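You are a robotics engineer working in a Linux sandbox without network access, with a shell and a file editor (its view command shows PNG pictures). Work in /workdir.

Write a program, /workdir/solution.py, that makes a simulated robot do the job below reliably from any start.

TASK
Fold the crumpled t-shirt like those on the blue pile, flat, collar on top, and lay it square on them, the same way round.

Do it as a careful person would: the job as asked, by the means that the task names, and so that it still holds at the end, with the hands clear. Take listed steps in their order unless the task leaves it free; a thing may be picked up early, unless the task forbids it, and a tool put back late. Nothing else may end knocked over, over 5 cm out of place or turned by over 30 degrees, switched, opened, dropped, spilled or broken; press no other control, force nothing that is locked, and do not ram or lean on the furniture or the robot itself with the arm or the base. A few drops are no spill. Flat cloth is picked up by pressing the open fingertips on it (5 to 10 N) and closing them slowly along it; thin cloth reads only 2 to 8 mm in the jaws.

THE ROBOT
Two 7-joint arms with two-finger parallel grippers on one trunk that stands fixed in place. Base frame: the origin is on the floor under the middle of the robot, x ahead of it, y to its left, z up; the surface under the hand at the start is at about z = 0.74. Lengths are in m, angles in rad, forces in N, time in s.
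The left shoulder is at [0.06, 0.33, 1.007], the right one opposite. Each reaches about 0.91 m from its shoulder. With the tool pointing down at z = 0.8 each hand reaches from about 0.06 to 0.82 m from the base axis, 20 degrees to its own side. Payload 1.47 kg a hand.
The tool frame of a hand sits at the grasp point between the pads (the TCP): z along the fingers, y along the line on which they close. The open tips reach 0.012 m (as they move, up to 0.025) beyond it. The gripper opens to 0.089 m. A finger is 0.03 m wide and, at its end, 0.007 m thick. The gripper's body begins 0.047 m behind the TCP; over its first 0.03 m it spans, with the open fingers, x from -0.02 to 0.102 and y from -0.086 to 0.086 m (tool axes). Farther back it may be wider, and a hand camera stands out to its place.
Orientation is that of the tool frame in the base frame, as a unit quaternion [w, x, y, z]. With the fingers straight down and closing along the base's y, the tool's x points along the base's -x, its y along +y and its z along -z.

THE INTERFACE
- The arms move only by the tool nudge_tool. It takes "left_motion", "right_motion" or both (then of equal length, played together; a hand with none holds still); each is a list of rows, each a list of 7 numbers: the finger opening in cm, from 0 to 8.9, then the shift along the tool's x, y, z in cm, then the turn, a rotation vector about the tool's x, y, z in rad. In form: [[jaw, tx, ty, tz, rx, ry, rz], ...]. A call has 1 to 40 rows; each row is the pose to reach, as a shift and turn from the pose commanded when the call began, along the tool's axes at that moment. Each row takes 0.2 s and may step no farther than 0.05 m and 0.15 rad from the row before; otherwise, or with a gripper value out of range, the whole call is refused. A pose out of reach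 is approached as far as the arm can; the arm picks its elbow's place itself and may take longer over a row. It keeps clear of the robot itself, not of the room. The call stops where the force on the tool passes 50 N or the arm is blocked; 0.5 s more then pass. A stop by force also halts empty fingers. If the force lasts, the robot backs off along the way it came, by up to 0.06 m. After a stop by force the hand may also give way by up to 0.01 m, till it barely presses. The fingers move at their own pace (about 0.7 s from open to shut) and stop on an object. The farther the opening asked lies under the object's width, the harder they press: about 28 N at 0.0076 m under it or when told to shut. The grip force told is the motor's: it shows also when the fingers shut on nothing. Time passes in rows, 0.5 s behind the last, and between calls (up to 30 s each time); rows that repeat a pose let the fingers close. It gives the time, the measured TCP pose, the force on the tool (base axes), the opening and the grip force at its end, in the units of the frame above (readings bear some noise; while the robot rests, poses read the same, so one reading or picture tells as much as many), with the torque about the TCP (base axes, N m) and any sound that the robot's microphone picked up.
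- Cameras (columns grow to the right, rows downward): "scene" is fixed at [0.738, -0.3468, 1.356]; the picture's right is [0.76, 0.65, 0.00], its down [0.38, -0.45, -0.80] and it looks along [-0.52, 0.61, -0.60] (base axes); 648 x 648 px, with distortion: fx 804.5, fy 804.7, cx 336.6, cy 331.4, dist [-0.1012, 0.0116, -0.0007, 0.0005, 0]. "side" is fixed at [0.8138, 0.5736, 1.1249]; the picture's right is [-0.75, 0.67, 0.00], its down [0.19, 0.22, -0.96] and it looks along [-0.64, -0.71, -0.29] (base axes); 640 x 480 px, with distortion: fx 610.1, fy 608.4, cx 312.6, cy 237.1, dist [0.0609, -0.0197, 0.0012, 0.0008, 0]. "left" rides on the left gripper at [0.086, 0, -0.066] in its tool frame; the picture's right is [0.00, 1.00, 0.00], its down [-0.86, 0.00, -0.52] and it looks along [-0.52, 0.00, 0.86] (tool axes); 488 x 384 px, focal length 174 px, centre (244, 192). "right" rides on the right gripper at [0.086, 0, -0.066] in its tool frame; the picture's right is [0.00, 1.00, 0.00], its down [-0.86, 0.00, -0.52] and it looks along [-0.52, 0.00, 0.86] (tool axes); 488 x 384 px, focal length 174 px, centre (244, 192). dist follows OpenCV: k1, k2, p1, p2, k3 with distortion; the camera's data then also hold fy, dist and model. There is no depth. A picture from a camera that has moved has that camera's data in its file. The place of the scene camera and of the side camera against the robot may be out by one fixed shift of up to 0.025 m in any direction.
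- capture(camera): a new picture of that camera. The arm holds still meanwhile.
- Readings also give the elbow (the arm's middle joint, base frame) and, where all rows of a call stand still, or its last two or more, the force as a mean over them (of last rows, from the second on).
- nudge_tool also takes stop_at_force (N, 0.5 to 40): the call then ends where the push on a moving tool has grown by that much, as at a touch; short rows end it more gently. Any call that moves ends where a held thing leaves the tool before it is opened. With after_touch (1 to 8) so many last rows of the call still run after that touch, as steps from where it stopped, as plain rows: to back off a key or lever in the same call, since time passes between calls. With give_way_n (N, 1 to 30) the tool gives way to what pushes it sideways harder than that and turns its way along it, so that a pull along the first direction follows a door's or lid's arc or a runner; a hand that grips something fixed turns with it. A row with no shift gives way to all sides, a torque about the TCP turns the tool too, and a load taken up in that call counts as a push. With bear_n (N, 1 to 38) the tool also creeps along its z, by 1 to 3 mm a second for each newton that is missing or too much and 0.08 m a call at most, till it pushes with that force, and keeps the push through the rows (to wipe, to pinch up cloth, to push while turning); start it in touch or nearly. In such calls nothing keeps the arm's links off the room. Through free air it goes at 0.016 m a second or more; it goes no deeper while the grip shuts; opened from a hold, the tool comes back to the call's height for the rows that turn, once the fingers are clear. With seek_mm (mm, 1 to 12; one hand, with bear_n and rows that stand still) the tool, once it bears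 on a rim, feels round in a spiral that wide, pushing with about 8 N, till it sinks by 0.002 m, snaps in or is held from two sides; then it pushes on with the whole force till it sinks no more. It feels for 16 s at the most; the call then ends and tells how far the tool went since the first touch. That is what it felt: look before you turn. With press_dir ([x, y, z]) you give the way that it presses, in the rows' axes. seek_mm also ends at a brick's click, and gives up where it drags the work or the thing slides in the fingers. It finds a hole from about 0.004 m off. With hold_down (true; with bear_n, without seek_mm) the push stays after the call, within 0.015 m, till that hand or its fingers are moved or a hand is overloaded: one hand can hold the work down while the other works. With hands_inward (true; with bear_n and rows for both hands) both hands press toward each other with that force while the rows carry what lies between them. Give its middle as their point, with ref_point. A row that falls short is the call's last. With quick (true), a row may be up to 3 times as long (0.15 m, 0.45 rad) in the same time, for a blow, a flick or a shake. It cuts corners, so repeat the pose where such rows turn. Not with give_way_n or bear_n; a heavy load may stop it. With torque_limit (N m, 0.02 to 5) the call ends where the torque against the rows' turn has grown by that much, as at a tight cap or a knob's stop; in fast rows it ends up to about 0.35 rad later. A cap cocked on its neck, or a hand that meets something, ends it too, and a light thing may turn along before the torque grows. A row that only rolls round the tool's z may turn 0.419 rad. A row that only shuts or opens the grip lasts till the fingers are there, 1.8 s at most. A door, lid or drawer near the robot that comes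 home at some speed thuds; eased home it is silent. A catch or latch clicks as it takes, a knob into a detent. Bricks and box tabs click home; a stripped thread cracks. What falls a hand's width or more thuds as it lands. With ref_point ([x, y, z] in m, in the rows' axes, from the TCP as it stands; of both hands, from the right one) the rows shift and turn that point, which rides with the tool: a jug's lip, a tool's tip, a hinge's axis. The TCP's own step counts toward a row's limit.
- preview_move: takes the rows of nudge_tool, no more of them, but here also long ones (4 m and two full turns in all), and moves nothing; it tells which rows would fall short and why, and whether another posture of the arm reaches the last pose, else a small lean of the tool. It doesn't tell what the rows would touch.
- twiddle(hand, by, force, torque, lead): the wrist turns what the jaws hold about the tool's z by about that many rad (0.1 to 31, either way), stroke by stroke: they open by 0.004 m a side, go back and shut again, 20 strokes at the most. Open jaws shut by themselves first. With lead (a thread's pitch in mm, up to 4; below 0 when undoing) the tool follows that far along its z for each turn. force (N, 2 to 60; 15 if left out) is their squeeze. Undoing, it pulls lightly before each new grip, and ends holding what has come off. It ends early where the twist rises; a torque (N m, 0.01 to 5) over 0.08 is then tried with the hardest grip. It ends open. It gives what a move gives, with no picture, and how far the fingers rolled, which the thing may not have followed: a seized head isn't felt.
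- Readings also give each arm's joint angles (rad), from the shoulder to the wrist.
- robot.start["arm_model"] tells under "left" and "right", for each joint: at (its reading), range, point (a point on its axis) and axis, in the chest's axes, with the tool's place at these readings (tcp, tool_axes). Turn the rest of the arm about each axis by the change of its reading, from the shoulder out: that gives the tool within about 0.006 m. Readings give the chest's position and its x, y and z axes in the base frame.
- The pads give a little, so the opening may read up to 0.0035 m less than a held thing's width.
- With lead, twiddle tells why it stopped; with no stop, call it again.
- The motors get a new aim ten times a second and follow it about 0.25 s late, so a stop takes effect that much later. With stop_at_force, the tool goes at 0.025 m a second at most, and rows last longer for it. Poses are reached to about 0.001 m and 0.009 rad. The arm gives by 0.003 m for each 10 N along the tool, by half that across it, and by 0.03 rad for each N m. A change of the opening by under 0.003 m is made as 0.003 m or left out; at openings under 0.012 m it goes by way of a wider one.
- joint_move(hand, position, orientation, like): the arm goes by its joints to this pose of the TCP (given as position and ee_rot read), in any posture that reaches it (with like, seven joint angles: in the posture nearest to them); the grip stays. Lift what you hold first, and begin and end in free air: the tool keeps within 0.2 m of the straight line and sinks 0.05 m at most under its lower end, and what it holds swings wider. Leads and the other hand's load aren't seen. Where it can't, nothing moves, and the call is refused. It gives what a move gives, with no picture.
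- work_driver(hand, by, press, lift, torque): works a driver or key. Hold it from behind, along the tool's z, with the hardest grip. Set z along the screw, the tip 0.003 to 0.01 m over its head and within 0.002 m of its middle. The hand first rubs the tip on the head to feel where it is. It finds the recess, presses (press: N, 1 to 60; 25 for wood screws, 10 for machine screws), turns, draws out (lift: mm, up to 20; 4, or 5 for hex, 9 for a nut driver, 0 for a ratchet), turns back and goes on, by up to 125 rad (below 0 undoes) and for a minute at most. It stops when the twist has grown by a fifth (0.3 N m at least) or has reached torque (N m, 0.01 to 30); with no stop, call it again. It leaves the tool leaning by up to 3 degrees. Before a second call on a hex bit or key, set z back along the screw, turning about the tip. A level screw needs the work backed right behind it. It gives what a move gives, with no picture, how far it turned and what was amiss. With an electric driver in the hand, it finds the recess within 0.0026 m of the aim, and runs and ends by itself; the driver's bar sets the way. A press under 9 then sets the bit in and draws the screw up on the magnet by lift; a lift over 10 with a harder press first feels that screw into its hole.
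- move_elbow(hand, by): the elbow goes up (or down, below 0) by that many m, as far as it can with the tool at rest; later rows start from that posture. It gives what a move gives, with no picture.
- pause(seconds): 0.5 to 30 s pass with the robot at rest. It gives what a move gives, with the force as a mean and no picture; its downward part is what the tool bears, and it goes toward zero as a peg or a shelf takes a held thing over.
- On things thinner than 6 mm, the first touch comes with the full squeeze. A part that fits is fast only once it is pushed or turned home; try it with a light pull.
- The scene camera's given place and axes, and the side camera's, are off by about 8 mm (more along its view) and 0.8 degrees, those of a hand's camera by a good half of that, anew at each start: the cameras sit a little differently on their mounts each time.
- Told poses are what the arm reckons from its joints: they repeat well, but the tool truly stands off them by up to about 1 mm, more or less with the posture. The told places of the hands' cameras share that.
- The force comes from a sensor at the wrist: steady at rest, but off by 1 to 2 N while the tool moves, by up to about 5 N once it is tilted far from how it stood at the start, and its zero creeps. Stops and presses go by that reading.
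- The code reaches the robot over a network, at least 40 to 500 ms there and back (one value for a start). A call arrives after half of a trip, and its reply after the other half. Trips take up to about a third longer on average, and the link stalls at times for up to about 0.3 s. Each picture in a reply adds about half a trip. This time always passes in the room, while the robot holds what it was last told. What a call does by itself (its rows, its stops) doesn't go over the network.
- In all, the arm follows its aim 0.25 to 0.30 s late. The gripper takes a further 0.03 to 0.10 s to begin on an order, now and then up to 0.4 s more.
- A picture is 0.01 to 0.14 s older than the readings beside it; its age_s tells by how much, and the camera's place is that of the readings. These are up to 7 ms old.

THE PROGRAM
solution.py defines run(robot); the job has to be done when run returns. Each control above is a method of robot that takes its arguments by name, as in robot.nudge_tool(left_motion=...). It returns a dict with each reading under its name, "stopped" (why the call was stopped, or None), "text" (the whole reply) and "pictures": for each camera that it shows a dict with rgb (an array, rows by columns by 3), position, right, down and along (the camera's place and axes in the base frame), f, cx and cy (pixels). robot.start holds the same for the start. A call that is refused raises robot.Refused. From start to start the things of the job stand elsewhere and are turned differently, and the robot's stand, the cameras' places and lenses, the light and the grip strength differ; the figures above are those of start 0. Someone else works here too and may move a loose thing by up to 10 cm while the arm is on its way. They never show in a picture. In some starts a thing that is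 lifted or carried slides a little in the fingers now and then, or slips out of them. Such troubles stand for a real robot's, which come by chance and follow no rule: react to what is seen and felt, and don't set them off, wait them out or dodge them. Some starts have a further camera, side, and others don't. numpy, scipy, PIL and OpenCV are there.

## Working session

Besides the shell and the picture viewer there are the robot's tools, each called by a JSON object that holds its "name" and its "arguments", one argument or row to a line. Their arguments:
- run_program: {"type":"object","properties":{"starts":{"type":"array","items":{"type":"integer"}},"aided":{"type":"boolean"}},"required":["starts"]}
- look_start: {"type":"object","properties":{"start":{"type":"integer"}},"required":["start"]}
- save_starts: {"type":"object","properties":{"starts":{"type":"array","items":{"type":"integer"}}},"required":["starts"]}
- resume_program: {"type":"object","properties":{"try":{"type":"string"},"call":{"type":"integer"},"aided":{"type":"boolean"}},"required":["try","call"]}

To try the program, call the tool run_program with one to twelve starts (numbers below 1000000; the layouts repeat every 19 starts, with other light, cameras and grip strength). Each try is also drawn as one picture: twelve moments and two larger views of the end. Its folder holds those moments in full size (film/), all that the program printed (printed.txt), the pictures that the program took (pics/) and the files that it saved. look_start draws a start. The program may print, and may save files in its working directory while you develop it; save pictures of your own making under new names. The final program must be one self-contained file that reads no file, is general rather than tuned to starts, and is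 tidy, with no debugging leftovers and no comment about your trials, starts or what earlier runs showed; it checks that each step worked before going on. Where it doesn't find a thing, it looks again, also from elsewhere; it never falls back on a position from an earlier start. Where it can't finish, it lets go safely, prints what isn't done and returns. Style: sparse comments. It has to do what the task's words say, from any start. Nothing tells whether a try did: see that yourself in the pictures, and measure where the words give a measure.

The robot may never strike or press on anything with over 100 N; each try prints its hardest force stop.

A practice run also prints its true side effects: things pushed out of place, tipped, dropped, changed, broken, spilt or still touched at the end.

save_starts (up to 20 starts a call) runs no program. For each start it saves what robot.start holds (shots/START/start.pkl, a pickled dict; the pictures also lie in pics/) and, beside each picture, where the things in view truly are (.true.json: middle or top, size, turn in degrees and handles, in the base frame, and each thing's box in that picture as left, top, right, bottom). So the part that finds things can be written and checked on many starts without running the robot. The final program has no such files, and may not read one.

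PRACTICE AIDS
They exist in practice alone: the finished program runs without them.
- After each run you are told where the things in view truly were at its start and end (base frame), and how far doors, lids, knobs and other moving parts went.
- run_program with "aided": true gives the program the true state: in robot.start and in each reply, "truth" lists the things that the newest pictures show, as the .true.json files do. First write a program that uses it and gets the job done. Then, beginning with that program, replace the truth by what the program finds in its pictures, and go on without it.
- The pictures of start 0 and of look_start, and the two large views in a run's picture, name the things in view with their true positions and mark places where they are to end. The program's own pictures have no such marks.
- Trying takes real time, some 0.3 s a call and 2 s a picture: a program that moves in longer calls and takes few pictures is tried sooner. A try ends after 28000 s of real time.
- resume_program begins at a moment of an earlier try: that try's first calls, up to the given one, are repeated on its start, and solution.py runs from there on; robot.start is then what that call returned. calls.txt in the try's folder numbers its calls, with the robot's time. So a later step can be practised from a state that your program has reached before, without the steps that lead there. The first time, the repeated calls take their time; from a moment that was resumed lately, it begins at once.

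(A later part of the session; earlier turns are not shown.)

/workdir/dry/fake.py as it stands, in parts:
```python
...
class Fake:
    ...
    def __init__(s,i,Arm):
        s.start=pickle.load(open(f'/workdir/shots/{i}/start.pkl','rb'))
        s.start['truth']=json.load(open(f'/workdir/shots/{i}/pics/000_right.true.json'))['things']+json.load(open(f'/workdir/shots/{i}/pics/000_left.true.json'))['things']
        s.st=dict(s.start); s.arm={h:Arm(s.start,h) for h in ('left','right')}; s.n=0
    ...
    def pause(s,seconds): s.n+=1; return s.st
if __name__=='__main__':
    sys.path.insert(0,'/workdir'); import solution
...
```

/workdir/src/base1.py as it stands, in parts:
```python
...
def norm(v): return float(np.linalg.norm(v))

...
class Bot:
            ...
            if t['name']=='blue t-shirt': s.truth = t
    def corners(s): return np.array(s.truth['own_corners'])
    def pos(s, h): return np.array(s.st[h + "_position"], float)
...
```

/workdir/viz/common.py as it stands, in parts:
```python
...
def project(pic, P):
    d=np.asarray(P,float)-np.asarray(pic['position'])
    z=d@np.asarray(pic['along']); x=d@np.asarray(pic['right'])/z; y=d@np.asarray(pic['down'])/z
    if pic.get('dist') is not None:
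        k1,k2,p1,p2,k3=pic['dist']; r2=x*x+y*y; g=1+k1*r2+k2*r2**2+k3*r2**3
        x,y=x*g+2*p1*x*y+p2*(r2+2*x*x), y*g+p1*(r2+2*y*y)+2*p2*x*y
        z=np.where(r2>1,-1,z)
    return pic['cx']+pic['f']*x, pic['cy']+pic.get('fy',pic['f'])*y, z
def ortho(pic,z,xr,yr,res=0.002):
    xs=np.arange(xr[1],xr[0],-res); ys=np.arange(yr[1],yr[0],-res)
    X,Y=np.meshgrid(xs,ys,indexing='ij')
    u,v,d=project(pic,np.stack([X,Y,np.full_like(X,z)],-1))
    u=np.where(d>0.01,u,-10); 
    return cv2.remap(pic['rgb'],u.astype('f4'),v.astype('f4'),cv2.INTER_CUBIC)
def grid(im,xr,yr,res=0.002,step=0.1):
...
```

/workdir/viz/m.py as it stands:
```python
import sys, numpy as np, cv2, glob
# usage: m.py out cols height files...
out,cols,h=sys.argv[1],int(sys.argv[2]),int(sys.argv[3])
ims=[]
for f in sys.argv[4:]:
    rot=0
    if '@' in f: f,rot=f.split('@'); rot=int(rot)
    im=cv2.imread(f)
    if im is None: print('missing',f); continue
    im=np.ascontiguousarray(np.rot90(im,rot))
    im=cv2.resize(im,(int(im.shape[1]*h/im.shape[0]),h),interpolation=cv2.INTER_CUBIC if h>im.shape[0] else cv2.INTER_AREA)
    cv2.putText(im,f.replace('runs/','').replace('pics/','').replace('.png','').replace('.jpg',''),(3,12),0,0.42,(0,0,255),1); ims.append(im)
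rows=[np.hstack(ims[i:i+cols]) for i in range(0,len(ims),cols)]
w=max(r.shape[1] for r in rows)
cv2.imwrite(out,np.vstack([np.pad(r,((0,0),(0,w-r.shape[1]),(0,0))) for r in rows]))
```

{"name": "run_program", "arguments": {
  "starts": [14,33,52,71,90,109,128,147,166,185,204,223],
  "aided": true
}}

```text
start 14: the program ran to its end; ended at 57 s after 24 calls; force stops 0; side effects: none; picture: runs/007_start14/film.png
truly, at the start (base frame, m): blue t-shirt middle [0.516, -0.257, 0.787], its own corners (two of the hem, then the upper outer ends) [[0.589, -0.3, 0.741], [0.572, -0.252, 0.741], [0.491, -0.134, 0.741], [0.591, -0.189, 0.741]], the middle of its top edge [0.536, -0.25, 0.838], 12% lying open; folded blue t-shirt middle [0.504, -0.674, 0.769], turned -89.0 degrees; folded blue t-shirt middle [0.521, -0.669, 0.749], turned -91.0 degrees
truly, at the end (base frame, m): blue t-shirt middle [0.464, -0.018, 0.747], its own corners (two of the hem, then the upper outer ends) [[0.753, -0.302, 0.75], [0.797, 0.156, 0.745], [0.321, 0.325, 0.745], [0.313, -0.336, 0.741]], the middle of its top edge [0.415, 0.015, 0.744], 74% lying open

start 33: the program ran to its end; ended at 55 s after 24 calls; force stops 0; side effects: none; picture: runs/007_start33/film.png
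truly, at the start (base frame, m): blue t-shirt middle [0.516, -0.257, 0.787], its own corners (two of the hem, then the upper outer ends) [[0.589, -0.3, 0.741], [0.572, -0.252, 0.741], [0.491, -0.134, 0.741], [0.591, -0.189, 0.741]], the middle of its top edge [0.536, -0.25, 0.838], 12% lying open; folded blue t-shirt middle [0.504, -0.674, 0.769], turned -89.0 degrees; folded blue t-shirt middle [0.521, -0.669, 0.749], turned -91.0 degrees
truly, at the end (base frame, m): blue t-shirt middle [0.668, -0.018, 0.746], its own corners (two of the hem, then the upper outer ends) [[0.396, -0.317, 0.742], [0.344, 0.148, 0.747], [0.789, 0.331, 0.757], [0.793, -0.321, 0.75]], the middle of its top edge [0.684, 0.023, 0.746], 71% lying open

start 52: the program ran to its end; ended at 62 s after 26 calls; force stops 0; side effects: none; picture: runs/007_start52/film.png
truly, at the start (base frame, m): blue t-shirt middle [0.516, -0.257, 0.787], its own corners (two of the hem, then the upper outer ends) [[0.589, -0.301, 0.741], [0.572, -0.252, 0.741], [0.491, -0.135, 0.741], [0.591, -0.19, 0.741]], the middle of its top edge [0.536, -0.25, 0.838], 12% lying open
truly, at the end (base frame, m): blue t-shirt middle [0.463, -0.01, 0.747], its own corners (two of the hem, then the upper outer ends) [[0.767, -0.281, 0.745], [0.617, 0.139, 0.742], [0.323, 0.318, 0.755], [0.326, -0.325, 0.741]], the middle of its top edge [0.44, 0.03, 0.742], 65% lying open

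start 71: the program ran to its end; ended at 65 s after 26 calls; force stops 0; side effects: none; picture: runs/007_start71/film.png
truly, at the start (base frame, m): blue t-shirt middle [0.516, -0.257, 0.787], its own corners (two of the hem, then the upper outer ends) [[0.589, -0.3, 0.741], [0.572, -0.252, 0.741], [0.491, -0.134, 0.741], [0.591, -0.189, 0.741]], the middle of its top edge [0.536, -0.25, 0.838], 12% lying open; folded blue t-shirt middle [0.504, -0.674, 0.769], turned -89.0 degrees; folded blue t-shirt middle [0.521, -0.669, 0.749], turned -91.0 degrees
truly, at the end (base frame, m): blue t-shirt middle [0.676, -0.022, 0.747], its own corners (two of the hem, then the upper outer ends) [[0.403, -0.323, 0.742], [0.428, 0.147, 0.742], [0.802, 0.335, 0.744], [0.792, -0.331, 0.744]], the middle of its top edge [0.691, 0.019, 0.746], 68% lying open

start 90: the program ran to its end; ended at 52 s after 24 calls; force stops 0; side effects: none; picture: runs/007_start90/film.png
truly, at the start (base frame, m): blue t-shirt middle [0.516, -0.257, 0.787], its own corners (two of the hem, then the upper outer ends) [[0.589, -0.3, 0.741], [0.572, -0.252, 0.741], [0.491, -0.134, 0.741], [0.591, -0.189, 0.741]], the middle of its top edge [0.536, -0.25, 0.838], 12% lying open; folded blue t-shirt middle [0.504, -0.674, 0.769], turned -89.0 degrees
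truly, at the end (base frame, m): blue t-shirt middle [0.457, -0.025, 0.747], its own corners (two of the hem, then the upper outer ends) [[0.719, -0.332, 0.743], [0.791, 0.131, 0.743], [0.332, 0.316, 0.754], [0.322, -0.328, 0.746]], the middle of its top edge [0.415, 0.021, 0.742], 72% lying open

start 109: the program ran to its end; ended at 52 s after 24 calls; force stops 0; side effects: none; picture: runs/007_start109/film.png
truly, at the start (base frame, m): blue t-shirt middle [0.516, -0.257, 0.787], its own corners (two of the hem, then the upper outer ends) [[0.589, -0.301, 0.741], [0.572, -0.252, 0.741], [0.491, -0.135, 0.741], [0.591, -0.19, 0.741]], the middle of its top edge [0.536, -0.25, 0.838], 12% lying open; folded blue t-shirt middle [0.504, -0.674, 0.769], turned -89.0 degrees
truly, at the end (base frame, m): blue t-shirt middle [0.67, -0.02, 0.747], its own corners (two of the hem, then the upper outer ends) [[0.394, -0.311, 0.742], [0.349, 0.139, 0.742], [0.805, 0.328, 0.748], [0.786, -0.334, 0.752]], the middle of its top edge [0.684, 0.022, 0.746], 70% lying open

start 128: the program ran to its end; ended at 47 s after 24 calls; force stops 0; side effects: none; picture: runs/007_start128/film.png
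truly, at the start (base frame, m): blue t-shirt middle [0.516, -0.257, 0.787], its own corners (two of the hem, then the upper outer ends) [[0.589, -0.3, 0.741], [0.572, -0.252, 0.741], [0.491, -0.134, 0.741], [0.591, -0.189, 0.741]], the middle of its top edge [0.536, -0.25, 0.838], 12% lying open; folded blue t-shirt middle [0.504, -0.674, 0.769], turned -89.0 degrees; folded blue t-shirt middle [0.521, -0.669, 0.749], turned -91.0 degrees
truly, at the end (base frame, m): blue t-shirt middle [0.433, 0.017, 0.747], its own corners (two of the hem, then the upper outer ends) [[0.294, -0.403, 0.75], [0.349, -0.144, 0.741], [0.32, 0.367, 0.757], [0.745, -0.116, 0.742]], the middle of its top edge [0.607, 0.229, 0.742], 65% lying open

start 147: the program ran to its end; ended at 49 s after 24 calls; force stops 0; side effects: none; picture: runs/007_start147/film.png
truly, at the start (base frame, m): blue t-shirt middle [0.516, -0.257, 0.787], its own corners (two of the hem, then the upper outer ends) [[0.589, -0.3, 0.741], [0.572, -0.252, 0.741], [0.491, -0.134, 0.741], [0.591, -0.189, 0.741]], the middle of its top edge [0.536, -0.25, 0.838], 12% lying open; folded blue t-shirt middle [0.504, -0.674, 0.769], turned -89.0 degrees; folded blue t-shirt middle [0.521, -0.669, 0.749], turned -91.0 degrees
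truly, at the end (base frame, m): blue t-shirt middle [0.658, 0.019, 0.745], its own corners (two of the hem, then the upper outer ends) [[0.8, -0.406, 0.752], [0.562, -0.077, 0.742], [0.794, 0.379, 0.745], [0.349, -0.119, 0.75]], the middle of its top edge [0.486, 0.228, 0.742], 69% lying open

start 166: the program ran to its end; ended at 72 s after 37 calls; force stops 0; side effects: none; picture: runs/007_start166/film.png
truly, at the start (base frame, m): blue t-shirt middle [0.516, -0.257, 0.787], its own corners (two of the hem, then the upper outer ends) [[0.589, -0.3, 0.741], [0.572, -0.252, 0.741], [0.491, -0.134, 0.741], [0.591, -0.189, 0.741]], the middle of its top edge [0.536, -0.25, 0.838], 12% lying open
truly, at the end (base frame, m): blue t-shirt middle [0.324, 0.184, 0.756], its own corners (two of the hem, then the upper outer ends) [[0.307, -0.235, 0.742], [0.308, 0.183, 0.742], [0.41, 0.338, 0.745], [0.332, 0.28, 0.77]], the middle of its top edge [0.434, 0.252, 0.758], 20% lying open

start 185: the program ran to its end; ended at 72 s after 37 calls; force stops 0; side effects: none; picture: runs/007_start185/film.png
truly, at the start (base frame, m): blue t-shirt middle [0.516, -0.257, 0.787], its own corners (two of the hem, then the upper outer ends) [[0.589, -0.301, 0.741], [0.572, -0.252, 0.741], [0.491, -0.135, 0.741], [0.591, -0.19, 0.741]], the middle of its top edge [0.536, -0.25, 0.838], 12% lying open
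truly, at the end (base frame, m): blue t-shirt middle [0.521, 0.043, 0.745], its own corners (two of the hem, then the upper outer ends) [[0.752, -0.195, 0.749], [0.775, 0.222, 0.749], [0.446, 0.266, 0.741], [0.363, -0.188, 0.741]], the middle of its top edge [0.267, 0.091, 0.692], 77% lying open

start 204: the program ran to its end; ended at 77 s after 35 calls; force stops 0; side effects: none; picture: runs/007_start204/film.png
truly, at the start (base frame, m): blue t-shirt middle [0.516, -0.257, 0.787], its own corners (two of the hem, then the upper outer ends) [[0.589, -0.3, 0.741], [0.572, -0.252, 0.741], [0.491, -0.134, 0.741], [0.591, -0.189, 0.741]], the middle of its top edge [0.536, -0.25, 0.838], 12% lying open; folded blue t-shirt middle [0.504, -0.674, 0.769], turned -89.0 degrees; folded blue t-shirt middle [0.521, -0.669, 0.749], turned -91.0 degrees
truly, at the end (base frame, m): blue t-shirt middle [0.373, 0.139, 0.752], its own corners (two of the hem, then the upper outer ends) [[0.315, -0.223, 0.742], [0.596, -0.062, 0.755], [0.597, 0.321, 0.751], [0.36, 0.231, 0.764]], the middle of its top edge [0.423, 0.173, 0.747], 44% lying open

start 223: the program ran to its end; ended at 69 s after 35 calls; force stops 0; side effects: none; picture: runs/007_start223/film.png
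truly, at the start (base frame, m): blue t-shirt middle [0.516, -0.257, 0.787], its own corners (two of the hem, then the upper outer ends) [[0.589, -0.301, 0.741], [0.572, -0.252, 0.741], [0.491, -0.135, 0.741], [0.591, -0.19, 0.741]], the middle of its top edge [0.536, -0.25, 0.838], 12% lying open
truly, at the end (base frame, m): blue t-shirt middle [0.713, 0.174, 0.761], its own corners (two of the hem, then the upper outer ends) [[0.784, -0.204, 0.746], [0.761, 0.187, 0.764], [0.522, 0.315, 0.744], [0.668, 0.203, 0.741]], the middle of its top edge [0.532, 0.207, 0.744], 24% lying open
```

```bash
cd /workdir; ls runs | tail -13; for d in $(ls -d runs/* | tail -12); do echo $d $(head -1 $d/log.txt) $(tail -1 $d/log.txt) $(grep taut $d/log.txt); done
```

```text
005_start57
007_start109
007_start128
007_start14
007_start147
007_start166
007_start185
007_start204
007_start223
007_start33
007_start52
007_start71
007_start90
runs/007_start109 /workdir/runs/007_start109 11028.967 11728.761 taut at 0.669
runs/007_start128 /workdir/runs/007_start128 10991.219 11520.959 taut at 0.794
runs/007_start14 /workdir/runs/007_start14 10991.224 11879.703 taut at 0.674
runs/007_start147 /workdir/runs/007_start147 10991.316 11554.275 taut at 0.795
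runs/007_start166 /workdir/runs/007_start166 10991.22 11958.69 taut at 0.439
runs/007_start185 /workdir/runs/007_start185 11029.05 11802.311 taut at 0.457
runs/007_start204 /workdir/runs/007_start204 10991.365 11956.362 taut at 0.374
runs/007_start223 /workdir/runs/007_start223 11027.223 11951.487 taut at 0.395
runs/007_start33 /workdir/runs/007_start33 11027.256 11621.823 taut at 0.677
runs/007_start52 /workdir/runs/007_start52 11027.255 11743.953 taut at 0.66
runs/007_start71 /workdir/runs/007_start71 11027.541 11737.885 taut at 0.667
runs/007_start90 /workdir/runs/007_start90 10991.514 11583.47 taut at 0.659
```

```bash
cd /workdir; cat > viz/ov.py <<'EOF'
import sys,glob; sys.path.insert(0,'/workdir/viz')
from common import *
def blend(pics,xr,yr,res,z=0.745):
    xs=np.arange(xr[1],xr[0],-res); ys=np.arange(yr[1],yr[0],-res)
    X,Y=np.meshgrid(xs,ys,indexing='ij'); P=np.stack([X,Y,np.full_like(X,z)],-1)
    best=np.full(X.shape,-1.0); out=np.zeros(X.shape+(3,),'u1')
    for pic in pics:
        u,v,d=project(pic,P); ok=(d>0.05)&(u>0)&(u<487)&(v>0)&(v<215)
        w=np.where(ok,1/np.linalg.norm(P-pic['position'],axis=-1),-1)
        im=ortho(pic,z,xr,yr,res); m=w>best; out[m]=im[m]; best=np.maximum(best,w)
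    return out
if __name__=='__main__':
    tiles=[]; xr=(0.15,1.0); yr=(-0.5,0.5); res=0.0022
    for d in sys.argv[1:]:
        fs=sorted(glob.glob(d+'/cap_*.pkl'))[-2:]
        L=[pickle.load(open(f,'rb')) for f in fs]
        im=blend([l[0] for l in L],xr,yr,res)
        im=np.clip(im*(170/np.percentile(im,90)),0,255).astype('u1')
        t=L[-1][1]
        for k,c in enumerate(t['own_corners']+[t['neck']]):
            cv2.putText(im,'0123N'[k],(int((yr[1]-c[1])/res)-4,int((xr[1]-c[0])/res)+4),0,0.45,(255,0,0),1)
        cv2.putText(im,d.split('/')[-1]+' '+fs[-1].split('_')[-1][:-4],(3,14),0,0.5,(255,255,255),1)
        tiles.append(im)
    while len(tiles)%3: tiles.append(tiles[0]*0)
    Image.fromarray(np.vstack([np.hstack(tiles[i:i+3]) for i in range(0,len(tiles),3)])).save('viz/o.png')
EOF
python3 viz/ov.py $(for i in 14 33 52 71 90 109 128 147 166 185 204 223; do echo runs/007_start$i; done); cat runs/007_start14/log.txt | grep -v truth | cut -c1-170
```

```text
/workdir/runs/007_start14 10991.224
variant 0
#1 t=4.6 real=5 jump [ 0.8  0.6 -0.   1.2  0.   1.3  0.8] 0.000 
     left [0.494, -0.148, 0.95] err=0.001 F [-0.1, 0.0, -0.1] jaw 0.089 0.0 [0.8, 0.6, -0.0, 1.2, 0.0, 1.3, 0.8]
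#2 t=11.2 real=12 jump [-0.6  0.4 -0.2  1.8  1.1  2.  -2.3] 0.000 
     right [0.5, -0.451, 1.049] err=0.001 F [-0.4, 0.1, 0.0] jaw 0.089 0.0 [-0.6, 0.4, -0.2, 1.8, 1.1, 2.0, -2.3]
#3 t=12.8 real=15 nudge1 {'quick': True} 
     left [0.494, -0.148, 0.859] err=0.001 F [-0.1, 0.2, -0.1] jaw 0.04 0.1 [0.8, 0.7, -0.0, 1.3, 0.0, 1.1, 0.8]
#4 t=14.3 real=29 nudge3 {} 
     left [0.494, -0.148, 0.773] err=0.001 F [-0.1, 0.0, 0.7] jaw 0.04 0.2 [0.8, 0.8, -0.0, 1.4, 0.0, 0.9, 0.8]
#5 t=18.3 real=114 nudge6 {'bear_n': 6} 
     left [0.495, -0.15, 0.767] err=0.007 F [-0.5, 0.1, 5.5] jaw 0.004 22.2 [0.8, 0.8, -0.0, 1.4, 0.0, 0.9, 0.8]
#6 t=20.8 real=185 nudge8 {} 
     left [0.498, -0.0, 1.046] err=0.004 F [0.0, -0.5, -0.6] jaw 0.004 23.3 [0.6, 0.3, 0.0, 1.5, -0.0, 1.4, 0.4]
#7 t=23.0 real=241 nudge6 {'quick': True} 
     left [0.518, 0.081, 1.661] err=0.002 F [1.4, 0.2, -3.3] jaw 0.004 22.9 [0.7, -0.1, -0.2, 1.2, -0.1, 0.2, 0.0]
#9 capture right hangS
#10 t=27.2 real=369 nudge4 {'quick': True} 
     right [0.492, -0.107, 1.042] err=0.001 F [-0.3, 0.2, -0.2] jaw 0.089 0.0 [-0.2, -0.1, 0.2, 2.4, 1.6, 1.4, -2.3]
#11 capture right near
#12 t=29.8 real=449 nudge6 {} 
     right [0.51, 0.058, 1.026] err=0.001 F [-0.4, -0.3, 0.0] jaw 0.089 0.2 [0.1, 0.1, 0.4, 2.2, 1.9, 1.0, -2.4]
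#13 t=35.7 real=627 nudge1 {} 
     right [0.511, 0.058, 1.026] err=0.000 F [-0.5, -0.2, 0.1] jaw 0.004 7.1 [0.1, 0.1, 0.4, 2.2, 1.9, 1.0, -2.4]
#14 capture right got
#15 t=39.9 real=729 nudge14 {} 
     left [0.5, 0.291, 1.3] err=0.001 F [-0.2, -0.5, -0.6] jaw 0.004 23.1 [0.8, -0.1, -0.6, 1.2, -0.1, 1.8, -1.3]
     right [0.498, -0.29, 1.301] err=0.002 F [-0.4, 0.7, -1.2] jaw 0.004 7.2 [-0.2, -0.1, 0.3, 1.2, 0.0, 1.8, -1.3]
#16 t=43.2 real=770 nudge4 {'stop_at_force': 3} STOP stopped in row 4 (right hand): the force on the tool changed by as much as was asked; the commanded pose now lies on 
     left [0.5, 0.337, 1.3] err=0.023 F [0.0, -2.9, -0.8] jaw 0.004 22.6 [0.7, -0.1, -0.7, 1.2, -0.1, 1.8, -1.4]
     right [0.499, -0.337, 1.299] err=0.023 F [-0.4, 2.8, -1.0] jaw 0.004 7.6 [-0.3, -0.1, 0.2, 1.2, 0.0, 1.7, -1.4]
taut at 0.674
#17 t=45.6 real=798 nudge7 {} 
     left [0.8, 0.33, 1.302] err=0.002 F [0.5, -1.8, -1.7] jaw 0.004 23.4 [0.4, 0.4, -0.6, 1.2, 0.4, 0.6, -1.6]
     right [0.8, -0.331, 1.302] err=0.003 F [-0.5, 1.6, -0.3] jaw 0.004 6.8 [-0.2, 0.4, 0.2, 1.2, -0.1, 0.6, -1.3]
#18 capture left held
#19 t=50.5 real=855 nudge18 {} 
     left [0.319, 0.325, 0.785] err=0.004 F [0.2, -0.9, 0.3] jaw 0.003 23.6 [0.5, -0.4, -0.6, 3.0, -0.4, 0.5, -1.1]
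     right [0.323, -0.328, 0.784] err=0.003 F [0.1, 0.8, -0.2] jaw 0.004 7.4 [-0.1, -0.3, 0.2, 3.0, 0.1, 0.5, -1.5]
#20 t=52.0 real=869 nudge1 {} 
     left [0.32, 0.326, 0.784] err=0.001 F [-0.2, 0.1, 0.0] jaw 0.05 0.2 [0.5, -0.4, -0.6, 3.0, -0.4, 0.5, -1.1]
     right [0.323, -0.328, 0.783] err=0.000 F [0.1, 0.0, -0.2] jaw 0.05 0.0 [-0.1, -0.3, 0.2, 3.0, 0.1, 0.5, -1.5]
#21 t=53.4 real=879 nudge2 {'quick': True} 
     left [0.32, 0.326, 0.904] err=0.001 F [-0.2, 0.2, 0.0] jaw 0.05 0.0 [0.5, -0.8, -0.5, 2.8, -0.4, 1.1, -1.1]
     right [0.322, -0.328, 0.903] err=0.001 F [-0.6, 0.1, -0.1] jaw 0.05 0.1 [-0.2, -0.7, 0.2, 2.8, 0.1, 1.0, -1.5]
#22 t=55.4 real=886 nudge5 {'quick': True} 
     left [0.421, 0.2, 1.28] err=0.001 F [-0.2, 0.2, -0.4] jaw 0.05 0.2 [0.3, -0.3, 0.1, 1.5, -0.1, 1.7, 0.4]
     right [0.422, -0.201, 1.28] err=0.002 F [-0.4, 0.1, -0.1] jaw 0.05 0.0 [-0.6, -0.5, 0.6, 1.5, 0.3, 1.7, 0.1]
#23 capture left SS
#24 capture right SS
11879.703
```

View /workdir/viz/o.png

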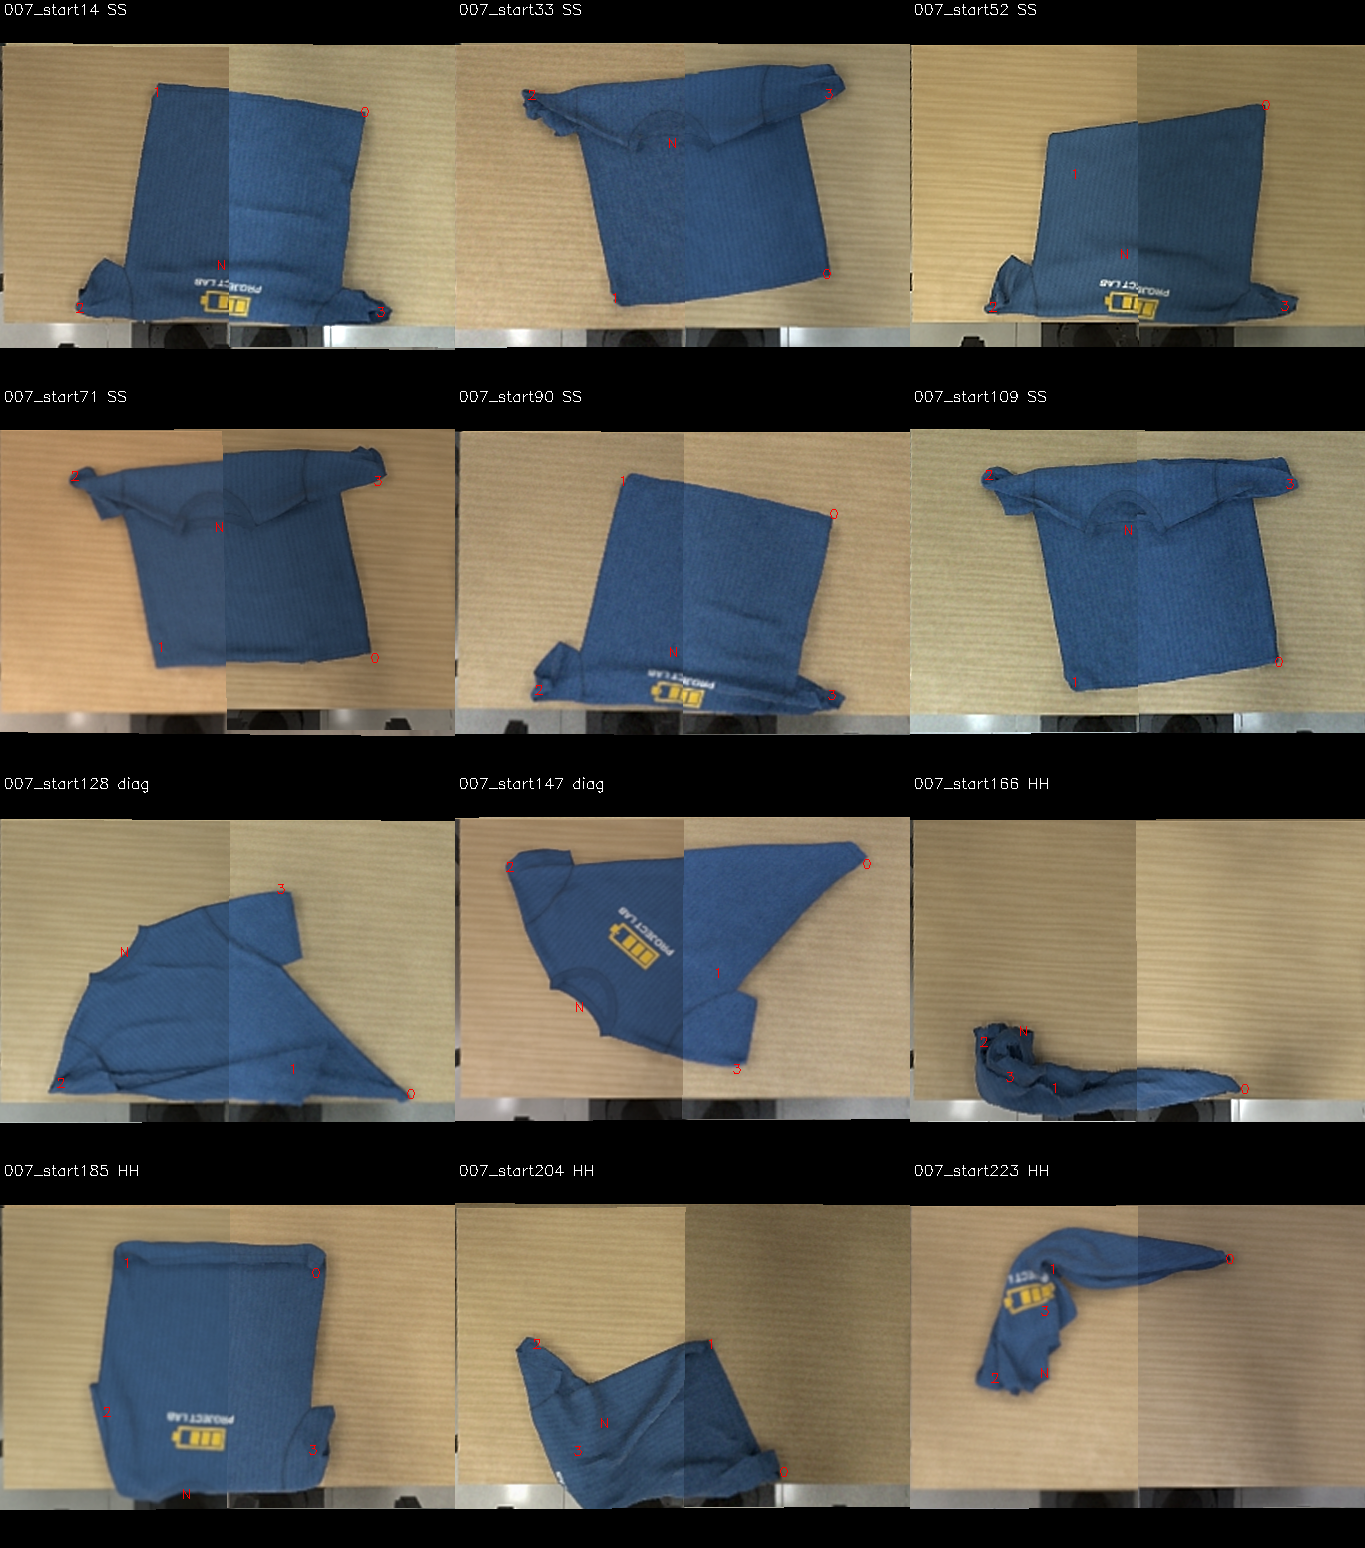

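```bash
cd /workdir; cat > viz/t.py <<'EOF'
import sys,glob; sys.path.insert(0,'/workdir/viz')
from common import *
tiles=[]
for d,k,xr,yr in (('147',-2,(0.28,0.9),(-0.45,0.45)),('128',-1,(0.25,0.87),(-0.45,0.45))):
    f=sorted(glob.glob(f'runs/007_start{d}/cap_*.pkl'))[k]
    pic,t,_=pickle.load(open(f,'rb'))
    im=ortho(pic,0.743,xr,yr,0.001)
    im=np.clip(im*(220/np.percentile(im,90)),0,255).astype('u1')
    tiles.append(grid(im,xr,yr,0.001,0.05)); print(t['own_corners'],t['neck'])
Image.fromarray(np.vstack(tiles)).save('viz/o.png')
EOF
python3 viz/t.py;  python3 viz/m.py viz/o2.png 6 420 $(for s in 14 128; do ls runs/007_start$s/pics/0*_right.png | grep -v 000_ | head -3; done) $(ls runs/007_start166/pics/0*_left.png | grep -v 000_ | head -5) runs/007_start185/pics/*left.png
```

```text
[[0.8, -0.406, 0.752], [0.562, -0.077, 0.742], [0.794, 0.379, 0.745], [0.349, -0.119, 0.75]] [0.486, 0.228, 0.742]
[[0.294, -0.403, 0.75], [0.349, -0.144, 0.741], [0.32, 0.367, 0.757], [0.745, -0.116, 0.742]] [0.607, 0.229, 0.742]
```

View /workdir/viz/o.png

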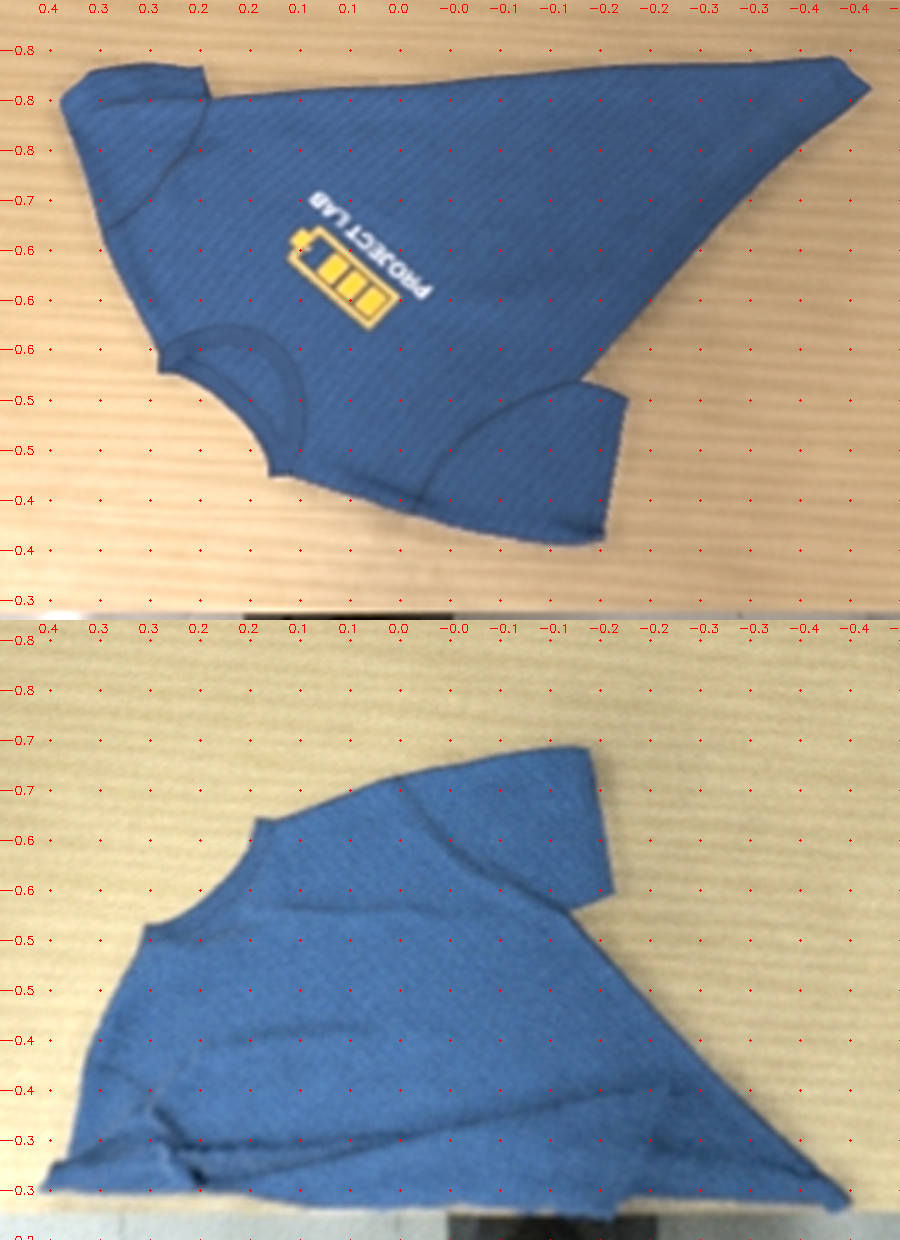

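```bash
cd /workdir; cat > viz/t.py <<'EOF'
import sys,glob; sys.path.insert(0,'/workdir/viz')
from common import *
tiles=[]
def J(f):
    p=json.load(open(f.replace('.png','.json'))); p['rgb']=np.array(Image.open(f).convert('RGB')); return p
L=[(J('runs/003_start0/pics/002_left.png'),0)]+[(pickle.load(open(f'shots/{i}/start.pkl','rb'))['pictures'][c],i) for i,c in ((17,'left'),(1,'left'),(13,'left'),(12,'left'),(18,'left'),(9,'scene'),(18,'scene'))]
for pic,i in L:
    t=[x for f in glob.glob(f'shots/{i}/pics/*.true.json') for x in json.load(open(f))['things'] if x['name']=='blue t-shirt'][0]
    c=t['centre']; xr=(c[0]-0.17,c[0]+0.17); yr=(c[1]-0.17,c[1]+0.17)
    im=ortho(pic,0.743,xr,yr,0.001)[:340,:340]
    im=np.ascontiguousarray(np.clip(im*(230/np.percentile(im,90)),0,255).astype('u1'))
    for k,c in enumerate(t['own_corners']+[t['neck']]):
        cv2.putText(im,'0123N'[k],(int((yr[1]-c[1])/.001)-4,int((xr[1]-c[0])/.001)+4),0,0.45,(255,0,0),1)
    tiles.append(im)
top=np.vstack([np.hstack(tiles[:4]),np.hstack(tiles[4:])])
ims=[]
for s,n in (('128','cap_009*'),('128','cap_011*'),('128','cap_014*'),('166','cap_0*hangH*')):
    pic=pickle.load(open(sorted(glob.glob(f'runs/007_start{s}/{n}'))[0],'rb'))[0]
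    ims.append(cv2.resize(pic['rgb'],(340,268),interpolation=cv2.INTER_AREA))
Image.fromarray(np.vstack([top,np.hstack(ims)])).save('viz/o.png')
EOF
python3 viz/t.py; grep -A3 -E "^#(7|9|10|11|12|13) " runs/007_start128/log.txt | cut -c1-190; grep -h -A1 "^#13 " runs/007*/log.txt | cut -c1-100; grep -h "^#12 " runs/007*/log.txt | cut -c1-20 | tr '\n' ' '
```

```text
#7 t=20.2 real=179 nudge6 {'quick': True} 
     left [0.52, 0.082, 1.659] err=0.002 F [0.4, 0.8, -2.6] jaw 0.004 15.3 [0.7, -0.1, -0.2, 1.2, -0.1, 0.2, 0.0]
     truth [[0.571, 0.117, 0.919], [0.573, 0.023, 1.151], [0.539, 0.072, 1.675], [0.505, 0.103, 1.005]] [0.486, 0.004, 1.324] 0.07 1.696
#9 capture right hangS
     truth [[0.567, 0.073, 0.916], [0.567, -0.007, 1.155], [0.54, 0.071, 1.675], [0.503, 0.071, 1.005]] [0.461, -0.002, 1.33] 0.07 1.696
#10 t=24.2 real=223 nudge4 {'quick': True} 
     right [0.545, -0.056, 0.957] err=0.002 F [-2.0, 0.6, 3.4] jaw 0.089 0.1 [-0.1, 0.3, 0.2, 2.2, 1.7, 1.2, -2.5]
     truth [[0.569, 0.086, 0.917], [0.564, 0.002, 1.154], [0.539, 0.071, 1.676], [0.507, 0.092, 1.006]] [0.456, 0.014, 1.329] 0.07 1.696
#11 capture right near
     truth [[0.569, 0.088, 0.917], [0.565, 0.004, 1.154], [0.54, 0.071, 1.675], [0.507, 0.093, 1.006]] [0.457, 0.013, 1.328] 0.07 1.696
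#12 t=27.0 real=252 nudge6 {} 
     right [0.57, 0.1, 0.94] err=0.003 F [-2.1, 0.5, 3.5] jaw 0.089 0.2 [0.1, 0.5, 0.4, 1.9, 1.9, 0.9, -2.5]
     truth [[0.566, 0.087, 0.917], [0.565, 0.0, 1.154], [0.54, 0.071, 1.675], [0.506, 0.087, 1.006]] [0.457, 0.011, 1.329] 0.07 1.696
#13 t=29.3 real=277 nudge1 {} 
     right [0.57, 0.1, 0.94] err=0.001 F [-2.1, 0.6, 3.4] jaw 0.002 23.0 [0.1, 0.5, 0.4, 1.9, 1.9, 0.9, -2.5]
     truth [[0.568, 0.092, 0.915], [0.57, 0.002, 1.154], [0.54, 0.071, 1.675], [0.503, 0.084, 1.006]] [0.457, 0.007, 1.329] 0.07 1.696
#14 capture right got
#13 t=32.6 real=466 nudge1 {} 
     right [0.516, 0.059, 1.027] err=0.001 F [-0.5, -0.1, -0.3] jaw 0.004 28.0 [0.0, 0.2, 0.4, 2.2, 
--
#13 t=29.3 real=277 nudge1 {} 
     right [0.57, 0.1, 0.94] err=0.001 F [-2.1, 0.6, 3.4] jaw 0.002 23.0 [0.1, 0.5, 0.4, 1.9, 1.9, 0
--
#13 t=35.7 real=627 nudge1 {} 
     right [0.511, 0.058, 1.026] err=0.000 F [-0.5, -0.2, 0.1] jaw 0.004 7.1 [0.1, 0.1, 0.4, 2.2, 1.
--
#13 t=30.3 real=323 nudge1 {} 
     right [0.552, 0.073, 0.943] err=0.001 F [-0.1, 0.0, -0.1] jaw 0.003 6.4 [0.1, 0.5, 0.3, 2.0, 1.
--
#13 t=32.4 real=378 nudge1 {} 
     right [0.552, 0.054, 0.936] err=0.001 F [1.2, 2.3, -0.8] jaw 0.003 28.2 [0.1, 0.4, 0.3, 2.1, 1.
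--
#13 t=30.0 real=287 nudge1 {} 
     right [0.579, 0.077, 0.939] err=0.001 F [-0.7, 1.1, 0.0] jaw 0.002 21.7 [0.1, 0.5, 0.3, 1.9, 1.
--
#13 t=33.2 real=321 nudge1 {} 
     right [0.574, 0.084, 0.943] err=0.000 F [-1.4, -2.1, 1.7] jaw 0.002 27.1 [0.1, 0.5, 0.4, 1.9, 1
--
#13 t=29.8 real=306 nudge1 {} 
     right [0.563, 0.083, 0.939] err=0.001 F [0.0, -0.1, -0.4] jaw 0.002 27.9 [0.1, 0.5, 0.4, 2.0, 1
--
#13 t=33.2 real=325 nudge1 {} 
     right [0.501, 0.113, 1.032] err=0.001 F [-1.0, 0.3, 0.2] jaw 0.003 27.8 [0.1, 0.2, 0.5, 2.1, 2.
--
#13 t=36.6 real=393 nudge1 {} 
     right [0.492, 0.086, 1.031] err=0.000 F [0.6, 0.4, -0.3] jaw 0.004 27.9 [0.1, 0.1, 0.4, 2.2, 2.
--
#13 t=37.3 real=360 nudge1 {} 
     right [0.514, 0.121, 1.026] err=0.001 F [0.2, -0.2, 0.8] jaw 0.003 28.1 [0.1, 0.3, 0.5, 2.1, 2.
--
#13 t=31.6 real=310 nudge1 {} 
     right [0.502, 0.103, 1.031] err=0.000 F [0.7, 0.6, -0.9] jaw 0.004 28.7 [0.1, 0.2, 0.4, 2.1, 2.
#12 t=29.6 real=383  #12 t=27.0 real=252  #12 t=29.8 real=449  #12 t=28.1 real=301  #12 t=30.0 real=349  #12 t=27.9 real=264  #12 t=31.6 real=306  #12 t=27.8 real=284  #12 t=29.7 real=287  #12 t=34.6 real=367  #12 t=33.7 real=313  #12 t=29.0 real=277  
```

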